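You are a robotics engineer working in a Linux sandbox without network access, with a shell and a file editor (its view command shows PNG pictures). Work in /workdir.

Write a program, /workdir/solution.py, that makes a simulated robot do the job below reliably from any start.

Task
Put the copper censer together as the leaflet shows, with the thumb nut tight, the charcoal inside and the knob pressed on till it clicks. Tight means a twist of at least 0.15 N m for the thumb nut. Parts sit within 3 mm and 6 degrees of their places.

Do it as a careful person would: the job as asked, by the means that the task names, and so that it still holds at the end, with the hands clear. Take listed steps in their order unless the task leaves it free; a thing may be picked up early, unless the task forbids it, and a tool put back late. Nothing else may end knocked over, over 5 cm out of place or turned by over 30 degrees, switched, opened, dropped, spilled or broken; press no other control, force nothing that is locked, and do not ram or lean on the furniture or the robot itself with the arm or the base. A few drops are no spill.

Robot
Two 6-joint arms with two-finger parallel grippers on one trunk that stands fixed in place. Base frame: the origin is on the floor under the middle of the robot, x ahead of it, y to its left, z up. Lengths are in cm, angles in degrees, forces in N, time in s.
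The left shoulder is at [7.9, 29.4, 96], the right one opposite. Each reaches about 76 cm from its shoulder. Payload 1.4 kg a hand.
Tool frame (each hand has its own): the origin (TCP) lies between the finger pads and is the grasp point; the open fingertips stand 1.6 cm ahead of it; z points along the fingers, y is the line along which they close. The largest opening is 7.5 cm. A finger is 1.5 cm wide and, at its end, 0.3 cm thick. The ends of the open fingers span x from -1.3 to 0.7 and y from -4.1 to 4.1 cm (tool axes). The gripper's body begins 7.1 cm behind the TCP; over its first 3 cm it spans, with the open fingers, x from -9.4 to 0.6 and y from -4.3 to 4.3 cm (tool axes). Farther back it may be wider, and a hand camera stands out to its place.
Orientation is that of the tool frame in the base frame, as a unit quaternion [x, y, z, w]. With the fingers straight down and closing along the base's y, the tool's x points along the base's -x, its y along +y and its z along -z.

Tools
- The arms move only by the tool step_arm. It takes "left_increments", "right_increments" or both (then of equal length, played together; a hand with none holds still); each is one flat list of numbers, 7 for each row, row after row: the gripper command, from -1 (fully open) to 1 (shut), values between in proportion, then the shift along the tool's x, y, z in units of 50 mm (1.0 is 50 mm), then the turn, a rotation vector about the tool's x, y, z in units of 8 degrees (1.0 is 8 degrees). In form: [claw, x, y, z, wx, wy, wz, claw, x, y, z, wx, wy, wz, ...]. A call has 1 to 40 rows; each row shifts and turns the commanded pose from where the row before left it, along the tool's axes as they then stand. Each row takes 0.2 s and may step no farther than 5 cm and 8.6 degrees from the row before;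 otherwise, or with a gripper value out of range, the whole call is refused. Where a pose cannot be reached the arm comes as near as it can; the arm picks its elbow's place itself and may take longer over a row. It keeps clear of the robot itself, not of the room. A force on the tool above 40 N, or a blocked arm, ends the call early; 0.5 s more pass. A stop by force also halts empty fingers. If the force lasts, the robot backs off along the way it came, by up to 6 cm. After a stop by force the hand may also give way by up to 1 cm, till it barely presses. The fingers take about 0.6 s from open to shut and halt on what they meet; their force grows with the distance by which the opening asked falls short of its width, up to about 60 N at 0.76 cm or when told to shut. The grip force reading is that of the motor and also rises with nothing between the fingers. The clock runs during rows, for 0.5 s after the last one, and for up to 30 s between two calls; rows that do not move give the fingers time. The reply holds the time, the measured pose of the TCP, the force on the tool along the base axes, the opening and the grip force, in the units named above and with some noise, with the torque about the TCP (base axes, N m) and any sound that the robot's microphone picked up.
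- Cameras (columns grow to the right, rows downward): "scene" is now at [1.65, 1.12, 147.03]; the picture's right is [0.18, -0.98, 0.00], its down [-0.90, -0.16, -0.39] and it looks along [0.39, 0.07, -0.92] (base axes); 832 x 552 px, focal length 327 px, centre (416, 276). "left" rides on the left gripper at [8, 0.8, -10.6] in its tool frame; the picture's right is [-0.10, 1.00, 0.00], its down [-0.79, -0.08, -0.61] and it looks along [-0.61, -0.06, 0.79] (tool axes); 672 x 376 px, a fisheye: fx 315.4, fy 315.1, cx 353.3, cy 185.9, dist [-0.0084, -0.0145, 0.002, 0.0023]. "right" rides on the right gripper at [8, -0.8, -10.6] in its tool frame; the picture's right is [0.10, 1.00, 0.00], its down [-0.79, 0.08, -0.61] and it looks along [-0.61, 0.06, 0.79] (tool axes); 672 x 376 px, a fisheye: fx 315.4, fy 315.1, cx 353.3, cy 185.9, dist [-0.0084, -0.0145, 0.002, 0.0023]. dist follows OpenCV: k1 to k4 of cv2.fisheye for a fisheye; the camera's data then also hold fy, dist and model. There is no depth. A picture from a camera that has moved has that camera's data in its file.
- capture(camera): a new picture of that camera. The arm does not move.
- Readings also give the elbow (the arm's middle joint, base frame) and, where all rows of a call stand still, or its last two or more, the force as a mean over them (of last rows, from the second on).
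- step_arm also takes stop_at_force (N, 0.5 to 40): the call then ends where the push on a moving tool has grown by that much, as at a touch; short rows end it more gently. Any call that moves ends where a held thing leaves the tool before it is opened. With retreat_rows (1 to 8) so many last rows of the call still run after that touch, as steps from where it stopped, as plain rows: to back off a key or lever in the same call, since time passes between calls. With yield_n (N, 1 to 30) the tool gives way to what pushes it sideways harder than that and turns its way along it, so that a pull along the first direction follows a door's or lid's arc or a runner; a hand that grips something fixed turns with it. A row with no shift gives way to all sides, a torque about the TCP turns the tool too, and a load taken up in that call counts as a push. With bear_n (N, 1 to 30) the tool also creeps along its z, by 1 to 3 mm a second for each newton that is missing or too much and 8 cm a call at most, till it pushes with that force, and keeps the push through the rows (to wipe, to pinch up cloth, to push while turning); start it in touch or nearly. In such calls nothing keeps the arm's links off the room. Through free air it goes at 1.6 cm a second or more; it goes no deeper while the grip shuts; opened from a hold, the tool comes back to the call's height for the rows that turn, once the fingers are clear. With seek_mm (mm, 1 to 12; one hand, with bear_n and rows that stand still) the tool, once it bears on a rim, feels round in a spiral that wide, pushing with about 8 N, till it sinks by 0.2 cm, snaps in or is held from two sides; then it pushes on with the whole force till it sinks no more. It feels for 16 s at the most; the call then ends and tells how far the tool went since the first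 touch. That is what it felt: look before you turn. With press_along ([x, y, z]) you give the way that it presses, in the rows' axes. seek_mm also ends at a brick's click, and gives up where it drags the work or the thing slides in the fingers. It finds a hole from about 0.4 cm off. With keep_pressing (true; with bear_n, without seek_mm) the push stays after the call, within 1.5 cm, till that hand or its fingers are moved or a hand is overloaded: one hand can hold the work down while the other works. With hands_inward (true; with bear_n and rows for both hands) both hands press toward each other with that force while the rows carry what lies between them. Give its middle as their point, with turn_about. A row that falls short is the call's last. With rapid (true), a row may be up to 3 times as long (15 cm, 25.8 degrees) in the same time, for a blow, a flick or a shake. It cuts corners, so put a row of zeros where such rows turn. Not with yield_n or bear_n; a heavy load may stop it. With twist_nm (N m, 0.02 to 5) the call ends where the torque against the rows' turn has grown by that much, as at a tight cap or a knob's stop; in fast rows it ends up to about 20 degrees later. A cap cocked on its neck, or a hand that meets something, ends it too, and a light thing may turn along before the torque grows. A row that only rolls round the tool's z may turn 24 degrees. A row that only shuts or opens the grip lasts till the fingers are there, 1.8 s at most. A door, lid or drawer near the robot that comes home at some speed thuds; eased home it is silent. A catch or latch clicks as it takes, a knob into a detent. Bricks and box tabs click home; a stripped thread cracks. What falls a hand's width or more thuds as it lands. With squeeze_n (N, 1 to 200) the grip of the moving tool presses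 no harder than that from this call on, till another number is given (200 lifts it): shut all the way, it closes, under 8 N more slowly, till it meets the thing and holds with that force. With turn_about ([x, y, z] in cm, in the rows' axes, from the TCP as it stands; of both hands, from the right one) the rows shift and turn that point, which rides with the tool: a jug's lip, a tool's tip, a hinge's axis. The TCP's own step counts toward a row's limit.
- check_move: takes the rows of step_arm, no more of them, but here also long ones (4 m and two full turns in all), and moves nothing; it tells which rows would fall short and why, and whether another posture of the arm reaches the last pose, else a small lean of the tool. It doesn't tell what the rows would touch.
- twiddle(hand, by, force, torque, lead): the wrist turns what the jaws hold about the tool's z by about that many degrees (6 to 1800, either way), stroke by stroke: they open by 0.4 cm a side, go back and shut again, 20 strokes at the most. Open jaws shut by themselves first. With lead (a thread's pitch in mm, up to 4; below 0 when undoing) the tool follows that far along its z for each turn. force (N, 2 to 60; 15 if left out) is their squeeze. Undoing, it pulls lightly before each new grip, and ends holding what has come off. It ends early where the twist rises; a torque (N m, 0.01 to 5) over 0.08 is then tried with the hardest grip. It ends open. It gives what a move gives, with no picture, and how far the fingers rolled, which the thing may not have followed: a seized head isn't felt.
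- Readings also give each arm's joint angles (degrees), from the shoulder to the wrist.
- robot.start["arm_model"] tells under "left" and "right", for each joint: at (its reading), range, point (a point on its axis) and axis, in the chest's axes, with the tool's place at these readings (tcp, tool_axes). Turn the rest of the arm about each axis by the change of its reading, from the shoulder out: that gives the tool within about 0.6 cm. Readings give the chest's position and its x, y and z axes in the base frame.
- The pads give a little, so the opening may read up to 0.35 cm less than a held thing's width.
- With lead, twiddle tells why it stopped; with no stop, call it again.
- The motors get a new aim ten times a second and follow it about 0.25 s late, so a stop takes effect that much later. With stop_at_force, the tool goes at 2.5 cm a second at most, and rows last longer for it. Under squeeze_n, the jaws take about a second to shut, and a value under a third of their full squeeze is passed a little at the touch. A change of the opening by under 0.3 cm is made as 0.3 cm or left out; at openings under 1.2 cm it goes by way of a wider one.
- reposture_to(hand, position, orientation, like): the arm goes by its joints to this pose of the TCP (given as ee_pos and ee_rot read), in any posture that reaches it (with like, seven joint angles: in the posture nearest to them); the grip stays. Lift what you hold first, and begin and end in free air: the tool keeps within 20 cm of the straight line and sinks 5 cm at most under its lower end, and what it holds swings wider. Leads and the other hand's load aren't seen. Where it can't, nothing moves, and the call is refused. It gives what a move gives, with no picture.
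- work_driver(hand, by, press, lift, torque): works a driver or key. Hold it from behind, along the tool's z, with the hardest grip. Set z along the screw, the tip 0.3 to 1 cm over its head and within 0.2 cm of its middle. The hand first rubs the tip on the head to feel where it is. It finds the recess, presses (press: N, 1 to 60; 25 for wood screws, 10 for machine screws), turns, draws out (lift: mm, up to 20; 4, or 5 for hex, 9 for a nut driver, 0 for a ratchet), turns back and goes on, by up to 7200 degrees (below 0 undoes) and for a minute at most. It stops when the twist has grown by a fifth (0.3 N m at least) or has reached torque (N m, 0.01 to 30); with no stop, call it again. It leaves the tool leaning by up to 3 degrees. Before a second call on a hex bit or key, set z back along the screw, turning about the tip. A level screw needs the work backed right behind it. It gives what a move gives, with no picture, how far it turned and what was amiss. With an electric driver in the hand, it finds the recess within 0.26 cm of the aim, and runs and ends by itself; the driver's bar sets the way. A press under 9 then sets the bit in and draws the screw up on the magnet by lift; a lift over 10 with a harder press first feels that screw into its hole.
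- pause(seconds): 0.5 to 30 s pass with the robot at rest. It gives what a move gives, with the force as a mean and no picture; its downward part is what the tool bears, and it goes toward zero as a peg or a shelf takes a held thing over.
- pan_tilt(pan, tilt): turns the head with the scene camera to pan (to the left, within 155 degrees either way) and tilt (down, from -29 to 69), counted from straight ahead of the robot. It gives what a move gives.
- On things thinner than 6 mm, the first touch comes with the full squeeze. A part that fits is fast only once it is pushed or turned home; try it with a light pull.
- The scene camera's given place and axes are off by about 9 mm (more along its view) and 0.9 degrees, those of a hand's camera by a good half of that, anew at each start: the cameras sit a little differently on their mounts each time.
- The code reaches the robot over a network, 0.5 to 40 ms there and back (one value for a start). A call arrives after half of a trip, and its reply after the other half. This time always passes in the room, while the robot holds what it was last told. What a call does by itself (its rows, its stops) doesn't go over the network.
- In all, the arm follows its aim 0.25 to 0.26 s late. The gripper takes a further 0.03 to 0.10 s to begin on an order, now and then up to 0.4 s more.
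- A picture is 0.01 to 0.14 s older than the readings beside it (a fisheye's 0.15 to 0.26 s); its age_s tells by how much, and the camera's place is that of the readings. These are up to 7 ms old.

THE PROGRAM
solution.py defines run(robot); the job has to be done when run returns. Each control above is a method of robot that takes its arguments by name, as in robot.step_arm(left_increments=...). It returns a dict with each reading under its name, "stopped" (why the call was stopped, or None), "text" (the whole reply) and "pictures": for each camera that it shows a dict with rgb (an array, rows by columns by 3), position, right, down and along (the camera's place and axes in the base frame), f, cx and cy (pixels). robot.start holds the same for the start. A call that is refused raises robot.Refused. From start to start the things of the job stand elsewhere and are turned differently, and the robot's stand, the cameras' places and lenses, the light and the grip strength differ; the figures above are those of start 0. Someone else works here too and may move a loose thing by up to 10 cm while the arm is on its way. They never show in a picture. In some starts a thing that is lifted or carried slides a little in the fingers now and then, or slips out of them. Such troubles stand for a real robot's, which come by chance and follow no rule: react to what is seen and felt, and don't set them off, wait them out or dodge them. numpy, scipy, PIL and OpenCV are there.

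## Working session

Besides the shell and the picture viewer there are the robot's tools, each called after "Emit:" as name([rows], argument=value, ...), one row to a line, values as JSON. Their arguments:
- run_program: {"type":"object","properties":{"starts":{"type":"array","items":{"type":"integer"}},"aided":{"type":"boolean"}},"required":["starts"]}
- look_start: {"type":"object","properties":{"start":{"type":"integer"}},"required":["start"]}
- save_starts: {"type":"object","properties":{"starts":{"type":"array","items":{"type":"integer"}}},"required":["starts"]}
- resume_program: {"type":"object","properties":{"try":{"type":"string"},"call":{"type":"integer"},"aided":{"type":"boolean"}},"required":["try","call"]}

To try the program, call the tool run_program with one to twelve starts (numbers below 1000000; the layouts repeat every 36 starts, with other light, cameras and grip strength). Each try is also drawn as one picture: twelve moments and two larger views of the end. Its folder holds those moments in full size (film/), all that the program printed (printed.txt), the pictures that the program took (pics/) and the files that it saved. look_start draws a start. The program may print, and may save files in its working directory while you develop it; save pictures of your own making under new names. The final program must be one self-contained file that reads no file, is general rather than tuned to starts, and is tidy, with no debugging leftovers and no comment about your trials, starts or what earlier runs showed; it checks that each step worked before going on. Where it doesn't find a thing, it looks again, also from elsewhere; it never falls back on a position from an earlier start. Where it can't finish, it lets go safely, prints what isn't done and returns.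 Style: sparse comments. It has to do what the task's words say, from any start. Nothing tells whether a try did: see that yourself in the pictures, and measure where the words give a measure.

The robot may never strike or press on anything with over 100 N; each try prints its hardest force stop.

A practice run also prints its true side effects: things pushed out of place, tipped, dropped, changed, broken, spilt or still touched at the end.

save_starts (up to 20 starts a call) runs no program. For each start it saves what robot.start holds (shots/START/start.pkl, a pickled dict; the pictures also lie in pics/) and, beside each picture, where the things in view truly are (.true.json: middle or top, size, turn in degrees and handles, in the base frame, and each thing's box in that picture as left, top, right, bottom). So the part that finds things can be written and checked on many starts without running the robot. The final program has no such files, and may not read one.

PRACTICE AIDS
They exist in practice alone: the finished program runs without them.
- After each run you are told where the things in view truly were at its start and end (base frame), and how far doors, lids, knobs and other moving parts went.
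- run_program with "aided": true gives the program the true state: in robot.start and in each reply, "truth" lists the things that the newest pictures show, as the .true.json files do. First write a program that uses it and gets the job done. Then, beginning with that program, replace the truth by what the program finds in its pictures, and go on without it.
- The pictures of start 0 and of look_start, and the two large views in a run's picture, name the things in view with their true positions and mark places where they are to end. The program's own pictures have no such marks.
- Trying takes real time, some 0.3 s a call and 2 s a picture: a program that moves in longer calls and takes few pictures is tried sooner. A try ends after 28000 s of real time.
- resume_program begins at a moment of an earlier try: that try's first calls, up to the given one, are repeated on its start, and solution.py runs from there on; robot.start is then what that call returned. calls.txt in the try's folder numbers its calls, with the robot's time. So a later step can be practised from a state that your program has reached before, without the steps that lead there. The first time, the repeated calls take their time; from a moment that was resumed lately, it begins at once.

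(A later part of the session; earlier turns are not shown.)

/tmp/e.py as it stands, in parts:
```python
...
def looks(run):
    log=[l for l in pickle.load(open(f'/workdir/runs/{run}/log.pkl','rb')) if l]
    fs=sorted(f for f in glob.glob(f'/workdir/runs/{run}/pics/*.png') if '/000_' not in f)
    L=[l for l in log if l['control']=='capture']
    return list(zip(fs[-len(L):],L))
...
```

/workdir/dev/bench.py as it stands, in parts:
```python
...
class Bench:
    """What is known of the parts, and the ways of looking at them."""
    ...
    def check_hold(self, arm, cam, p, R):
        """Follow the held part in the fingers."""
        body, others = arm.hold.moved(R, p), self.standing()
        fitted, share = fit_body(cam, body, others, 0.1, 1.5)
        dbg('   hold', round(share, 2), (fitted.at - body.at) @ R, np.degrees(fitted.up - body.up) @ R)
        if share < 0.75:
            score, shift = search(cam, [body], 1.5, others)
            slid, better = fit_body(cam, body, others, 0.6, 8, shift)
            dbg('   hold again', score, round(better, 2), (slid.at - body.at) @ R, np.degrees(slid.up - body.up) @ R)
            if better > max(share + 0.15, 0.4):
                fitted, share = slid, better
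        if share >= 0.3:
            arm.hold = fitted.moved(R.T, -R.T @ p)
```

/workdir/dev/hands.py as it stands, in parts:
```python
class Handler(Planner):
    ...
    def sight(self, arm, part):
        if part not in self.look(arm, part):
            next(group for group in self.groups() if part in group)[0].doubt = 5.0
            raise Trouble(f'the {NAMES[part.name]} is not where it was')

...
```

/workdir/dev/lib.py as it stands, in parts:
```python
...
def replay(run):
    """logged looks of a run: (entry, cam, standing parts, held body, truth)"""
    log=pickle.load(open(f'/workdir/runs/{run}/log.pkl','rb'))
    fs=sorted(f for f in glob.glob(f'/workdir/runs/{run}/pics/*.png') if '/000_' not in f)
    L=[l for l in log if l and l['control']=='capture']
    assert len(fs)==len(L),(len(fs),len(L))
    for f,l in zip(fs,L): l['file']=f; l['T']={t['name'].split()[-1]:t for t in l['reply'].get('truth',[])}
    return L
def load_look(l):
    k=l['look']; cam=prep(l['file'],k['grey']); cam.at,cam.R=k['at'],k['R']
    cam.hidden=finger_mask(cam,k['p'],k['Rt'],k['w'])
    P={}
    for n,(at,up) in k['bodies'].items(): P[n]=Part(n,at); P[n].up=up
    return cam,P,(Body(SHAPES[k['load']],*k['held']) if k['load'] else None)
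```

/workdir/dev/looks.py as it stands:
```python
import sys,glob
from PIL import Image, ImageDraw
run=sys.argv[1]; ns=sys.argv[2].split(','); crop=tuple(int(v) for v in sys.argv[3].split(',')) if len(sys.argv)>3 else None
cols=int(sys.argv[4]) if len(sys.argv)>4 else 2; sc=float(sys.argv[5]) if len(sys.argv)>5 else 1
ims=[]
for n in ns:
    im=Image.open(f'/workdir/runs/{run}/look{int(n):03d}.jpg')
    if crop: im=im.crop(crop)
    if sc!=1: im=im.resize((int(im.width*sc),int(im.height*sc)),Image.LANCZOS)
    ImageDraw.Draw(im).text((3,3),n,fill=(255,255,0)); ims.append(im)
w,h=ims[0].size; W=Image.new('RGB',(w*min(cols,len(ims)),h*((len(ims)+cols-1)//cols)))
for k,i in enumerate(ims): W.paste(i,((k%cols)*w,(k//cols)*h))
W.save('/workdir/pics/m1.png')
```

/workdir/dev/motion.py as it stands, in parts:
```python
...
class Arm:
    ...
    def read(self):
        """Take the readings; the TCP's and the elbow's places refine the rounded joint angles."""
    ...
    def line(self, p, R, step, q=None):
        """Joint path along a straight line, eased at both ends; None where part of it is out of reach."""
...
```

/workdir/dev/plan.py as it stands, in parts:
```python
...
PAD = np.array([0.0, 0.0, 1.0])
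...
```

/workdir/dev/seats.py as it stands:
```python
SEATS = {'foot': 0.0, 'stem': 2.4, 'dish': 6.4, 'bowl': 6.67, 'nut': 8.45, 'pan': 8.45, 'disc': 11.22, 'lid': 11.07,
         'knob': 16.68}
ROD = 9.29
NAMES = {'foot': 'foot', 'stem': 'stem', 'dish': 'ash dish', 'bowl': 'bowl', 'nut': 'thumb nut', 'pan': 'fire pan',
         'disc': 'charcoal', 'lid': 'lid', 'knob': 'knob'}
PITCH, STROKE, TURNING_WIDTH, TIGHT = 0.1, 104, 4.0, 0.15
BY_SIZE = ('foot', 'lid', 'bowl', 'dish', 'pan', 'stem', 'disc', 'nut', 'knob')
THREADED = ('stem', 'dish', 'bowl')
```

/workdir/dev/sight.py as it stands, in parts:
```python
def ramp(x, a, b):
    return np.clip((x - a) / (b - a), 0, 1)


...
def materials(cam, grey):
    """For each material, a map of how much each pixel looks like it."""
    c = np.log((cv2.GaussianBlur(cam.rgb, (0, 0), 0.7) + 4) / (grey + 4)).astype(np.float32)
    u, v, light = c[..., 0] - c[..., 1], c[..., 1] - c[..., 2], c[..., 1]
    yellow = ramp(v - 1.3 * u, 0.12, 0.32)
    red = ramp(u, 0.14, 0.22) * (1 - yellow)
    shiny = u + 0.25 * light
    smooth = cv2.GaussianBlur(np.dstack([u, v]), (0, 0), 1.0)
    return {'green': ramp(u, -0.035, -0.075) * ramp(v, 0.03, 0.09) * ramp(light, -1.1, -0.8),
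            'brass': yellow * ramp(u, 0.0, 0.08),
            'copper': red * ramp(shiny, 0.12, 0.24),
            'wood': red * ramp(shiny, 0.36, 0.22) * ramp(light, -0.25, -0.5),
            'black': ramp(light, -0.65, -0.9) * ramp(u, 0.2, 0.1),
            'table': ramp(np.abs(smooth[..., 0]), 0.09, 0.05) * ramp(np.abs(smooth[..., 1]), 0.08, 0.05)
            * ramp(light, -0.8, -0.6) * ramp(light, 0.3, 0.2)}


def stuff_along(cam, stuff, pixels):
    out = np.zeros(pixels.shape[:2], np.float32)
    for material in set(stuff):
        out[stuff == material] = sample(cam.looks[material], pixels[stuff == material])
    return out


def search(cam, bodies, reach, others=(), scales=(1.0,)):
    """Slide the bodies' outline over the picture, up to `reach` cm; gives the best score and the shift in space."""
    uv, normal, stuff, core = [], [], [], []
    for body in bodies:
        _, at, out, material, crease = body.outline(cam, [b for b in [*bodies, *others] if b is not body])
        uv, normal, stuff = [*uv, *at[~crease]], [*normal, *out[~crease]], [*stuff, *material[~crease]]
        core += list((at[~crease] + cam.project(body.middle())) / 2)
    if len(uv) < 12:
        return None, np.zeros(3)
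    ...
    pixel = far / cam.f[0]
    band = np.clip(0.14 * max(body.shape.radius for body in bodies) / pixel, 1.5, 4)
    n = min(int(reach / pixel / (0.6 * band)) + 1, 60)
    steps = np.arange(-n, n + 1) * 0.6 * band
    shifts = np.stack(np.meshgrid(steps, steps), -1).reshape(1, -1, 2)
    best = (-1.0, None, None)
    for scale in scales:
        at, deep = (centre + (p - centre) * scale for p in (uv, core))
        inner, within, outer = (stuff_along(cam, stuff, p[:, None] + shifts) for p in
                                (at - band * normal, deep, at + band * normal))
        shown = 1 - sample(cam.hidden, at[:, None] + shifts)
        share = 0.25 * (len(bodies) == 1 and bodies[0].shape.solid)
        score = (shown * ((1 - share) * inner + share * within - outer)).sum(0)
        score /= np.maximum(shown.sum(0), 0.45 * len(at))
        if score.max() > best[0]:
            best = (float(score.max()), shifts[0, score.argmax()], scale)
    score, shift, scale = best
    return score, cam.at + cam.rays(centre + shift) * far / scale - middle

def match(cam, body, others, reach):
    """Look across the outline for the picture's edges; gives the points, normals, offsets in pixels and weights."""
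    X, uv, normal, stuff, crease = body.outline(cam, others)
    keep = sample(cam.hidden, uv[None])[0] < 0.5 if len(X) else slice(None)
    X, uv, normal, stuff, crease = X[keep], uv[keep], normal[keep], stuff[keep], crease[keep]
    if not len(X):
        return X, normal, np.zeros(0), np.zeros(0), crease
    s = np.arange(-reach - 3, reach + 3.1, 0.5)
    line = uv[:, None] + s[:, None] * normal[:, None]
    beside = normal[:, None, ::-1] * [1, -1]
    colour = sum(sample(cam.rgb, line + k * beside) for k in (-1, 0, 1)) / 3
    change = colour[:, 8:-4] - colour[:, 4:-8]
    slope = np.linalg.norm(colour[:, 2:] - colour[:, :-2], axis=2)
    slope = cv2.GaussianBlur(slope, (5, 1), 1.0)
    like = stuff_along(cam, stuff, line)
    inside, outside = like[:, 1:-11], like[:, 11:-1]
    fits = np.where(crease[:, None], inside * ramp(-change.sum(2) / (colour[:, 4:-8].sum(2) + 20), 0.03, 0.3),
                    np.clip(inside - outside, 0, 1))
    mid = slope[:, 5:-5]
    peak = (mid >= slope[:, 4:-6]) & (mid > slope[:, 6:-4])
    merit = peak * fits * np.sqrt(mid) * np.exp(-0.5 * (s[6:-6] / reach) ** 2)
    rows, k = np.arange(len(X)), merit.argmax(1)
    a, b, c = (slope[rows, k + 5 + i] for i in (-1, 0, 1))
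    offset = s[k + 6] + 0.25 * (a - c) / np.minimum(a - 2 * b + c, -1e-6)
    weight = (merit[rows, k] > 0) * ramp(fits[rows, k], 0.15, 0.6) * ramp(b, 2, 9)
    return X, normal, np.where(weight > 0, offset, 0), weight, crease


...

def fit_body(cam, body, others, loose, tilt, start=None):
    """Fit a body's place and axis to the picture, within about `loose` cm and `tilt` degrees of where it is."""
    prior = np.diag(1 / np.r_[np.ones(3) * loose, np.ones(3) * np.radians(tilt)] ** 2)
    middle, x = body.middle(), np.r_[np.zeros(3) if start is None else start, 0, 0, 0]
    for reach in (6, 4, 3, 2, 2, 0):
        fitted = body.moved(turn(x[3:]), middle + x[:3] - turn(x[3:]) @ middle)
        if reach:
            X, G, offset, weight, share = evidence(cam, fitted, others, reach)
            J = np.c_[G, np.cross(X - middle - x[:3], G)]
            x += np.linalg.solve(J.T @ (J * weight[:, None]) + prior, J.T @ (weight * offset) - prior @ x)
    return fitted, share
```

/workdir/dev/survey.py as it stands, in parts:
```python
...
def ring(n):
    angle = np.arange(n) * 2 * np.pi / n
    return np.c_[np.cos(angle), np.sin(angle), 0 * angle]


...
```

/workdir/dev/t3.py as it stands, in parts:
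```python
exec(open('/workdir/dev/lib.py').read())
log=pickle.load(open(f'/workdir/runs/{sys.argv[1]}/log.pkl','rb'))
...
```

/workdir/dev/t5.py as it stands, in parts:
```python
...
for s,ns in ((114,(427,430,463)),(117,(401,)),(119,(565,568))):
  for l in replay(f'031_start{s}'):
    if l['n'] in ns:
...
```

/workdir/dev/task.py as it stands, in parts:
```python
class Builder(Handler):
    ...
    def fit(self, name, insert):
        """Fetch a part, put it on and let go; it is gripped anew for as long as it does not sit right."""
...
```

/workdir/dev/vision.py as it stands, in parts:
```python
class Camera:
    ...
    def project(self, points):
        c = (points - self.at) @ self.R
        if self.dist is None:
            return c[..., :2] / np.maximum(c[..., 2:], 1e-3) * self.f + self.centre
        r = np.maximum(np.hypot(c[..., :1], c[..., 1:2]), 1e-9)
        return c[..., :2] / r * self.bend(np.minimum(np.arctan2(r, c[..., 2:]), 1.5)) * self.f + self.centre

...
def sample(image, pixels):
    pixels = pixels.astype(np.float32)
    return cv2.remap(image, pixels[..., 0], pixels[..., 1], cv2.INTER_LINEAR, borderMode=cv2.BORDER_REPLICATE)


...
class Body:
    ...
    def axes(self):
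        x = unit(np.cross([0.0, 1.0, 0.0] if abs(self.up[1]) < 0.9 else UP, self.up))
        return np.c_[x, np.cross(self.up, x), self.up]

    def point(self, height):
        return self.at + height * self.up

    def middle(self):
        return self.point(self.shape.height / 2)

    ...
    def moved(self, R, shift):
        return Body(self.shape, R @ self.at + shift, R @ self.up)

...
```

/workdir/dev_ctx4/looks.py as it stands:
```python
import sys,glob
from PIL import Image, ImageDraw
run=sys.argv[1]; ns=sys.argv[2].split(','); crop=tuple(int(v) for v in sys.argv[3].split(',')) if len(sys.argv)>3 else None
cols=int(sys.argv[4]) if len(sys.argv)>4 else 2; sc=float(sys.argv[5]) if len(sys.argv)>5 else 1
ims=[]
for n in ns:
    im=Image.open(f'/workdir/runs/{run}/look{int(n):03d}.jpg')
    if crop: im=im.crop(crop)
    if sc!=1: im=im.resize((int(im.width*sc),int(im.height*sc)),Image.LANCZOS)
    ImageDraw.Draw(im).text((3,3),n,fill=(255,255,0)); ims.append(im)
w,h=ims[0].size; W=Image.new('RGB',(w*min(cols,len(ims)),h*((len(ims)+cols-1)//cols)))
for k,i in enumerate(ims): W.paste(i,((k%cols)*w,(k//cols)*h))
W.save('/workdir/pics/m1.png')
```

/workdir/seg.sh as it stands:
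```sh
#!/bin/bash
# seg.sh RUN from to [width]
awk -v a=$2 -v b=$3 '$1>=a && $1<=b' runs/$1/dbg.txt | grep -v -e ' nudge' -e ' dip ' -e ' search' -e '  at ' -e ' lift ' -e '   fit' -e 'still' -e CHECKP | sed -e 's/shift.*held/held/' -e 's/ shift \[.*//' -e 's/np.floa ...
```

```bash
cd /workdir; ./seg.sh 031_start119 138 285 170 | grep -E "PICK|peck|stirred|MISS|over|width|lower" | cut -c1-130 | head -44; for r in runs/031_*; do awk '/STEP/{if(s)printf "%s:%d ",s,n; s=$5; n=0} /  peck/{n++} END{printf "%s:%d\n",s,n}' $r/dbg.txt; done
```

```text
138 PICK bowl (15, 1, (-7.182079017710126), (-19.582396727753437), array([47.25, 15.31, 80.67])) left
150    width 0.5 moved [-0.01  0.07  0.13]
159    over [ 0.14 -0.09  0.07]
163    peck [0. 0.] -> [0.11 0.02] -0.19
164    stirred [-0.08  0.04 -0.22]
175    peck [-0.1   0.01] -> [0.04 0.01] -0.42
177    MISS [-0.05 -0.08 -0.29] TRUE bowl off [-0.2  0.5] z 2.75 tilt 3 rel 181 base yaw -121
184    peck [-0.16  0.  ] -> [-0.01  0.01] -0.44
186    MISS [ 0.08 -0.06 -0.34] TRUE bowl off [-0.1  0.6] z 2.65 tilt 2 rel 181 base yaw -121
195    peck [-0.19 -0.01] -> [-0.08 -0.07] -0.45
197    MISS [ 0.08 -0.1  -0.35] TRUE bowl off [-0.1  0.5] z 2.65 tilt 3 rel 181 base yaw -121
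207    peck [-0.23  0.03] -> [-0.07 -0.04] -0.44
209    MISS [ 0.1  -0.13 -0.31] TRUE bowl off [0.1 0.5] z 2.65 tilt 3 rel 181 base yaw -121
216    peck [-0.25  0.04] -> [-0.12 -0.03] -0.4
217    stirred [ 0.1  -0.09 -0.39]
224    peck [ 0.26 -0.01] -> [0.35 0.02] -0.39
225    stirred [-0.33  0.11 -0.4 ]
235    peck [-0.25  0.04] -> [-0.19 -0.03] -0.4
237    MISS [ 0.23 -0.08 -0.22] TRUE bowl off [0.2 0.4] z 2.65 tilt 3 rel 181 base yaw -121
246    peck [ 0.2 -0.1] -> [ 0.25 -0.08] -0.23
247    stirred [-0.25  0.03 -0.24]
256    peck [-0.16  0.14] -> [0.06 0.01] -0.23
257    stirred [-0.04  0.03 -0.24]
264    peck [-0.16  0.14] -> [0.12 0.08] -0.18
265    stirred [-0.07  0.09 -0.19]
271    peck [-0.16  0.14] -> [ 0.08 -0.03] -0.88
273    MISS [-0.08  0.   -0.77] TRUE bowl off [0.1 0.1] z 1.85 tilt 3 rel 182 base yaw -122
275    lower [-0.1  -0.09  0.15]
276    lower [-0.06 -0.08  0.08]
277    lower [-0.04 -0.07  0.04]
279    MISS [-0.09 -0.16  0.06] TRUE bowl off [0. 0.] z 0.05 tilt 2 rel 182 base yaw -122
285 PICK nut (10, 0, (-3.684075686798274), (32.02889215891854), array([39.74, -8.9 , 74.  ])) right
parts:0 foot:0 stem:1 ash:1 bowl:3 thumb:1 thumb:0 fire:1 charcoal:1 lid:1 knob:1
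parts:0 foot:0 stem:1 ash:3 bowl:1 thumb:1 thumb:0 fire:1 charcoal:1 lid:1 knob:1
parts:0 foot:0 stem:1 ash:1 bowl:2 thumb:1 thumb:0 fire:1 charcoal:1 lid:4 knob:1
parts:0 foot:0 stem:2 ash:1 bowl:1 thumb:1 thumb:0 fire:5 charcoal:3 lid:4 knob:1
parts:0 foot:0 stem:1 ash:1 bowl:3 thumb:1 thumb:0 fire:1 charcoal:1 lid:15 knob:1
parts:0 foot:0 stem:1 ash:2 bowl:1 thumb:1 thumb:0 fire:5 charcoal:2 lid:2 knob:2
parts:0 foot:0 stem:1 ash:2 bowl:12 thumb:1 thumb:0 fire:2 charcoal:3
parts:0 foot:0 stem:1 ash:2 bowl:1 thumb:1 thumb:0 fire:8 charcoal:1 lid:2 knob:1
parts:0 foot:0 stem:1 ash:1 bowl:1 thumb:1 thumb:0 fire:5 charcoal:3 lid:2 knob:1
parts:0 foot:0 stem:1 ash:1 bowl:2 thumb:1 thumb:0 fire:2 charcoal:1 lid:3 knob:3
parts:0 foot:0 stem:2 ash:1 bowl:1 thumb:1 thumb:0 fire:5 charcoal:3 lid:3 knob:1
parts:0 foot:0 stem:1 ash:5 bowl:1 thumb:1 thumb:0 fire:1 charcoal:1 lid:1 knob:1
```

```bash
cd /workdir; awk '$1>=150 && $1<=200' runs/031_start119/dbg.txt | grep -E "LOOK|fit|hold" | sed -e 's/ foot\[.*held/ held/' | cut -c1-250 | head -24; python3 dev/looks.py 031_start119 156,159,177,273 200,0,1144,752 2 0.8
```

```text
153    hold 0.13 [-0.27 -0.18 -0.17] [ 3.08  1.24 -0.96]
153    hold again 0.717777669429779 0.37 [-0.52 -1.3   0.02] [ 1.1   2.69 -0.74]
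153    fit [-0.02 -0.01 -0.04] [ 0.19 -0.01 -0.07] dish:0.92 pan:1.00
153 LOOK left p [57.12 28.11 81.23] shift [ 0.32  0.61 -0.06] twist [-1.25 -0.56  2.04] held bowl at [56.82 23.38 76.13] up [-0.16 -0.26] tilt 0.3/9 err [ 0.81  0.57 -0.69] rel-foot est [9.54 8.31] err [0.43 0.3 ]
156    hold 0.08 [-0.19 -0.19 -0.  ] [ 1.91  0.7  -0.61]
156    hold again 0.7464463114738464 0.47 [-0.1  -0.84 -0.43] [ 1.33  4.68 -1.05]
156    fit [ 0.01 -0.08  0.04] [0.72 0.02 0.13] dish:0.93 knob:1.00
156 LOOK left p [48.67 19.76 92.53] shift [ 0.33  0.53 -0.02] twist [-1.1   0.15  2.02] held bowl at [47.11 14.56 87.95] up [0.02 3.91] tilt 3.9/9 err [ 0.61 -0.07 -0.18] rel-foot est [-0.16 -0.71] err [ 0.24 -0.54]
159    hold 0.61 [-0.04 -0.17  0.06] [ 0.5   2.24 -0.32]
159    hold again 0.8663231134414673 0.58 [ 0.13  0.   -0.19] [-1.43  2.54  0.14]
159    fit [ 0.04 -0.03  0.08] [-0.37  0.01 -0.07] dish:0.79 pan:0.85 knob:1.00
159 LOOK left p [48.96 20.17 89.81] shift [0.37 0.5  0.07] twist [-1.16 -0.22  2.02] held bowl at [47.38 15.1  84.86] up [0.23 2.42] tilt 2.4/5 err [ 0.59 -0.19 -0.16] rel-foot est [ 0.14 -0.09] err [ 0.25 -0.58]
167    hold 0.64 [ 0.01 -0.12  0.03] [ 0.2   1.65 -0.13]
167    hold again 0.8998920321464539 0.66 [ 0.06 -0.05 -0.04] [-0.1   1.69 -0.07]
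167    fit [ 0.01  0.03 -0.17] [-0.08  0.42 -0.04] dish:0.81 pan:0.84 knob:1.00
167 LOOK left p [49.18 20.26 89.35] shift [ 0.38  0.53 -0.1 ] twist [-0.77 -0.38  2.01] held bowl at [47.56 15.07 84.39] up [0.7  4.14] tilt 4.2/5 err [ 0.59 -0.15 -0.24] rel-foot est [ 0.35 -0.11] err [ 0.28 -0.53]
171    hold 0.68 [ 0.   -0.03  0.04] [ 0.1   0.49 -0.04]
171    hold again 0.9468134641647339 0.66 [ 0.03  0.02 -0.01] [-0.05  0.33 -0.  ]
171    fit [ 0.   -0.02 -0.02] [ 0.03  0.1  -0.  ] dish:0.79 pan:1.00 knob:1.00
171 LOOK left p [48.67 19.91 90.23] shift [ 0.38  0.51 -0.12] twist [-0.66 -0.37  2.01] held bowl at [47.1  15.07 84.85] up [0.04 0.51] tilt 0.5/1 err [ 0.6  -0.21 -0.37] rel-foot est [-0.12 -0.14] err [ 0.28 -0.62]
177    hold 0.65 [ 0.01 -0.11  0.02] [-0.05  1.31 -0.01]
177    hold again 0.9499413371086121 0.62 [ 0.16  0.25 -0.36] [-1.93 -0.78  0.49]
177    fit [-0.01  0.03  0.16] [-0.15 -0.34  0.02] dish:0.83 pan:1.00 disc:1.00 knob:1.00
177 LOOK left p [48.87 20.05 88.41] shift [0.37 0.54 0.04] twist [-1.03 -0.43  2.04] held bowl at [47.17 15.15 83.  ] up [1.59 1.29] tilt 2.0/3 err [ 0.54 -0.1  -0.42] rel-foot est [-0.05 -0.08] err [ 0.22 -0.52]
```

View /workdir/pics/m1.png

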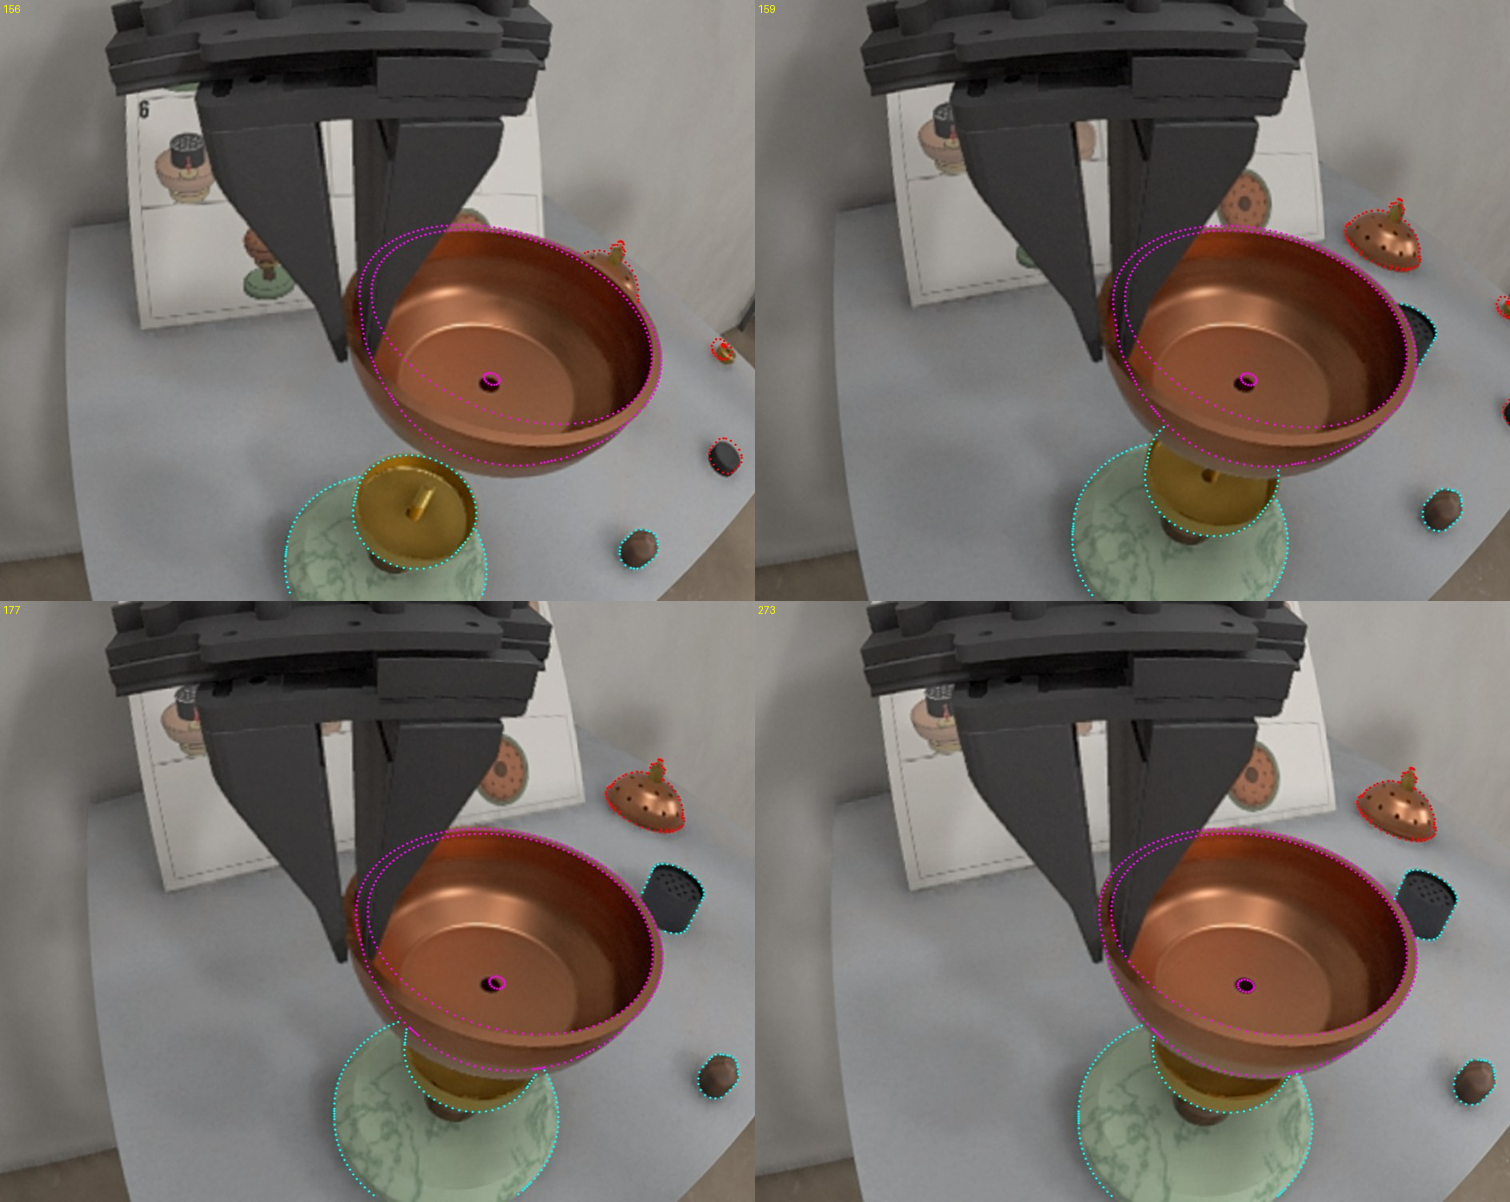

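```bash
cd /workdir; rm -rf dev_ctx4; cp -r dev dev_ctx5; python3 - <<'E'
import re
def sub(f,a,b,n=1):
    s=open(f).read(); assert s.count(a)>=1,(f,a); open(f,'w').write(s.replace(a,b) if n==0 else s.replace(a,b,n))
S='dev/sight.py'
sub(S,"""            'black': ramp(light, -0.65, -0.9) * ramp(u, 0.2, 0.1),
""","""            'black': ramp(light, -0.65, -0.9) * ramp(u, 0.2, 0.1),
            'light': light,
""")
sub(S,'''def search(cam''','''def stuff_across(cam, stuff, inner, outer):
    """How much both sides of an edge look like its material; a shadow is lighter than a black part beside it."""
    lighter = sample(cam.looks['light'], outer) - sample(cam.looks['light'], inner)
    alike = np.where((stuff == 'black')[:, None], ramp(lighter, 0.4, 0.15), 1)
    return stuff_along(cam, stuff, inner), stuff_along(cam, stuff, outer) * alike


def search(cam''')
sub(S,"""        inner, within, outer = (stuff_along(cam, stuff, p[:, None] + shifts) for p in
                                (at - band * normal, deep, at + band * normal))
""","""        inner, outer = stuff_across(cam, stuff, *((at + side * band * normal)[:, None] + shifts for side in (-1, 1)))
        within = stuff_along(cam, stuff, deep[:, None] + shifts)
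""")
sub(S,"""    like = stuff_along(cam, stuff, line)
    inside, outside = like[:, 1:-11], like[:, 11:-1]
""","""    inside, outside = stuff_across(cam, stuff, line[:, 1:-11], line[:, 11:-1])
""")
sub(S,'''def fit_body(cam, body, others, loose, tilt, start=None):''','''def fit_body(cam, body, others, loose, tilt, reaches=(6, 4, 3, 2, 2)):''')
sub(S,"""    middle, x = body.middle(), np.r_[np.zeros(3) if start is None else start, 0, 0, 0]
    for reach in (6, 4, 3, 2, 2, 0):""","""    middle, x = body.middle(), np.zeros(6)
    for reach in (*reaches, 0):""")
open(S,'a').write('''

def find_mark(cam, part):
    """The level shift at which the picture best shows a black part's round mark, and how clearly."""
    height, radius, sign = MARKS[part.name]
    steps = np.arange(-22, 23) * 0.02
    shifts = np.stack(np.meshgrid(steps, steps, [0]), -1).reshape(-1, 1, 3)
    blue = np.log(cv2.GaussianBlur(cam.rgb[..., 2], (0, 0), 0.7) + 4)
    circles = [cam.project(part.point(height) + shifts + ring(48) @ part.axes().T * (radius + band)) for band in (-0.09, 0.09)]
    shown = 1 - sample(cam.hidden, circles[1])
    contrast = (shown * np.tanh(4 * sign * (sample(blue, circles[0]) - sample(blue, circles[1])))).sum(1)
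    contrast /= np.maximum(shown.sum(1), 24)
    return shifts[contrast.argmax(), 0], contrast.max()
''')
sub('dev/seats.py',"ROD = 9.29\n","ROD = 9.29\nMARKS = {'pan': (2.66, 0.18, -1), 'disc': (1.11, 1.6, 1)}\n")
B='dev/bench.py'
sub(B,"""            score, shift = search(cam, [body], 1.5, others)
            slid, better = fit_body(cam, body, others, 0.6, 8, shift)
            dbg('   hold again', score,""","""            pad, (across, closing, _) = p + R @ PAD, R.T
            starts = [body.moved(np.eye(3), search(cam, [body], 1.5, others, (0.95, 1.0, 1.05))[1])]
            starts += [body.moved(Q, pad - Q @ pad) for Q in map(turn, 0.15 * np.array([across, -across, closing, -closing]))]
            slid, better = max((fit_body(cam, start, others, 0.6, 8, (10, 7, 5, 3, 2, 2)) for start in starts), key=lambda fit: fit[1])
            dbg('   hold again',""")
E
cat > dev/t7.py <<'E'
exec(open('/workdir/dev/lib.py').read())
import time
class A: pass
for run,sel in (('031_start119',(153,156,159,177,237,273)),('031_start124',(575,593,597,600,614)),('031_start121',(364,373,376,386,396,409))):
  for l in replay(run):
    if l['n'] in sel:
        cam,P,held=load_look(l); k=l['look']; p,R=k['p'],k['Rt']; a=A(); a.hold=held.moved(R.T,-R.T@p)
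        b=A(); b.standing=lambda: list(P.values()); t=time.time(); out=[]
        dbg=lambda *x: out.append(x[1])
        Bench.check_hold(b,a,cam,p,R); h=a.hold.moved(R,p); n=k['load']; T=l['T']
        e=lambda h: (h.middle()-T[n]['centre'])-np.r_[(P['foot'].at[:2]-T['foot']['centre'][:2]) if 'foot' in T else [0,0],0]
        print(run[-3:],l['n'],n,out,e(held),'->',e(h),'tilt',np.degrees(np.arccos(h.up[2])).round(1),T[n]['tilt'],round(time.time()-t,2))
for s,ns in ((114,(427,430,447,463)),(117,(401,)),(119,(565,568))):
  for l in replay(f'031_start{s}'):
    if l['n'] in ns:
        cam,P,held=load_look(l); sc,sh=search(cam,[P['disc']],2.5); print(s,l['n'],round(sc,2),sh,fit_body(cam,P['disc'],[],.2,1)[1])
E
head -12 dev/lib.py | cut -c1-200; python3 dev/t7.py
```

```text
import os, sys, json, glob, pickle
from PIL import Image
for _f in ('motion','vision','shapes','sight','fingers','survey','seats','bench','plan'):
    if os.path.exists(f'/workdir/dev/{_f}.py'): exec(compile(open(f'/workdir/dev/{_f}.py').read(), _f+'.py', 'exec'))
np.set_printoptions(precision=2, suppress=True, linewidth=170)
def shot(f):
    s=json.load(open(f[:-4]+'.json')); s['rgb']=np.array(Image.open(f).convert('RGB')); return s
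def truth_of(st):
    th={}
    for c in ['scene','left','right']:
        for t in json.load(open(f'/workdir/shots/{st%36}/pics/000_{c}.true.json'))['things']: th[t['name'].split()[-1]]=t
    return {k:np.r_[t['centre'][:2],74.] for k,t in th.items() if k!='leaflet'}
119 153 bowl [np.float64(0.18), np.float64(0.63)] [ 0.43  0.3  -0.69] -> [ 0.12 -0.15 -0.08] tilt 8.3 9 0.29
119 156 bowl [np.float64(0.63), np.float64(0.52)] [ 0.24 -0.54 -0.18] -> [ 0.2  -0.61 -0.23] tilt 6.7 9 0.43
119 159 bowl [np.float64(0.66), np.float64(0.63)] [ 0.25 -0.58 -0.16] -> [ 0.21 -0.62 -0.19] tilt 3.4 5 0.42
119 177 bowl [np.float64(0.63), np.float64(0.7)] [ 0.22 -0.52 -0.42] -> [ 0.19 -0.53 -0.43] tilt 2.5 3 0.39
119 237 bowl [np.float64(0.56), np.float64(0.67)] [ 0.11 -0.38 -0.25] -> [ 0.09 -0.35 -0.22] tilt 2.8 3 0.39
119 273 bowl [np.float64(0.58), np.float64(0.66)] [-0.12 -0.01 -0.  ] -> [-0.12 -0.01  0.03] tilt 2.7 3 0.39
124 575 knob [np.float64(0.86)] [-0.1  -0.19  0.21] -> [-0.12 -0.16  0.21] tilt 2.4 6 0.02
124 593 knob [np.float64(0.65), np.float64(0.8)] [ 0.03  0.02 -0.09] -> [ 0.03  0.01 -0.12] tilt 13.3 44 0.16
124 597 knob [np.float64(0.77)] [ 0.24  0.06 -0.29] -> [ 0.24  0.1  -0.32] tilt 21.7 41 0.01
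124 600 knob [np.float64(0.96)] [ 0.04  0.05 -0.03] -> [ 0.05  0.07 -0.03] tilt 12.5 20 0.01
124 614 knob [np.float64(0.83)] [ 0.21 -0.01 -0.11] -> [ 0.2   0.01 -0.09] tilt 16.2 25 0.02
121 364 pan [np.float64(0.37), np.float64(0.49)] [ 0.01 -0.04 -0.05] -> [ 0.03 -0.05 -0.05] tilt 0.4 1 0.26
121 373 pan [np.float64(0.62), np.float64(0.63)] [-0.02 -0.05 -0.19] -> [-0.02 -0.04 -0.21] tilt 1.1 1 0.26
121 376 pan [np.float64(0.44), np.float64(0.43)] [-0.08 -0.13 -0.07] -> [-0.03 -0.06 -0.1 ] tilt 1.9 1 0.3
121 386 pan [np.float64(0.34), np.float64(0.34)] [-0.13 -0.14 -0.02] -> [-0.11 -0.15  0.04] tilt 1.5 1 0.3
121 396 pan [np.float64(0.3), np.float64(0.32)] [-0.05 -0.07 -0.18] -> [-0.01 -0.04 -0.2 ] tilt 5.4 1 0.33
121 409 pan [np.float64(0.37), np.float64(0.38)] [-0.26 -0.13 -0.03] -> [-0.27 -0.11 -0.03] tilt 2.9 1 0.47
114 427 1.0 [0.09 0.11 0.08] 1.0
114 430 0.99 [ 0.01  0.11 -0.  ] 1.0
114 447 0.98 [-0.15  0.01 -0.17] 0.9905660377358491
114 463 0.98 [-0.15  0.01 -0.17] 0.9714285714285714
117 401 1.0 [-0.1  -0.05 -0.  ] 1.0
119 565 1.0 [-0.05  0.07 -0.08] 1.0
119 568 1.0 [0.09 0.07 0.  ] 1.0
```

```bash
cd /workdir && wc -l dev/*.py && cat build.sh
```

```text
    74 dev/base.py
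   149 dev/bench.py
    87 dev/bundle.py
     3 dev/ck.py
     3 dev/ck_018_197.py
    61 dev/dbg.py
    24 dev/errmodel.py
    49 dev/fingers.py
    49 dev/fingfit.py
   213 dev/hands.py
    86 dev/lib.py
    13 dev/looks.py
     3 dev/mkres.py
    17 dev/mont.py
   331 dev/motion.py
   196 dev/motion_old.py
   200 dev/plan.py
    35 dev/plantest.py
    20 dev/plot.py
     9 dev/seats.py
    20 dev/shapes.py
   145 dev/sight.py
    55 dev/survey.py
    21 dev/t1.py
    15 dev/t2.py
     5 dev/t3.py
    25 dev/t4.py
    10 dev/t5.py
    21 dev/t6.py
    16 dev/t7.py
   283 dev/task.py
    13 dev/top.py
    16 dev/tq.py
   174 dev/vision.py
    37 dev/x1.py
    38 dev/x2.py
    11 dev/x3.py
    22 dev/x4.py
  2549 total
#!/bin/bash
cd /workdir/dev
cat motion.py vision.py shapes.py seats.py sight.py fingers.py survey.py bench.py plan.py hands.py task.py dbg.py $@ > ../solution.py
python3 -c "import ast;ast.parse(open('/workdir/solution.py').read())"
```

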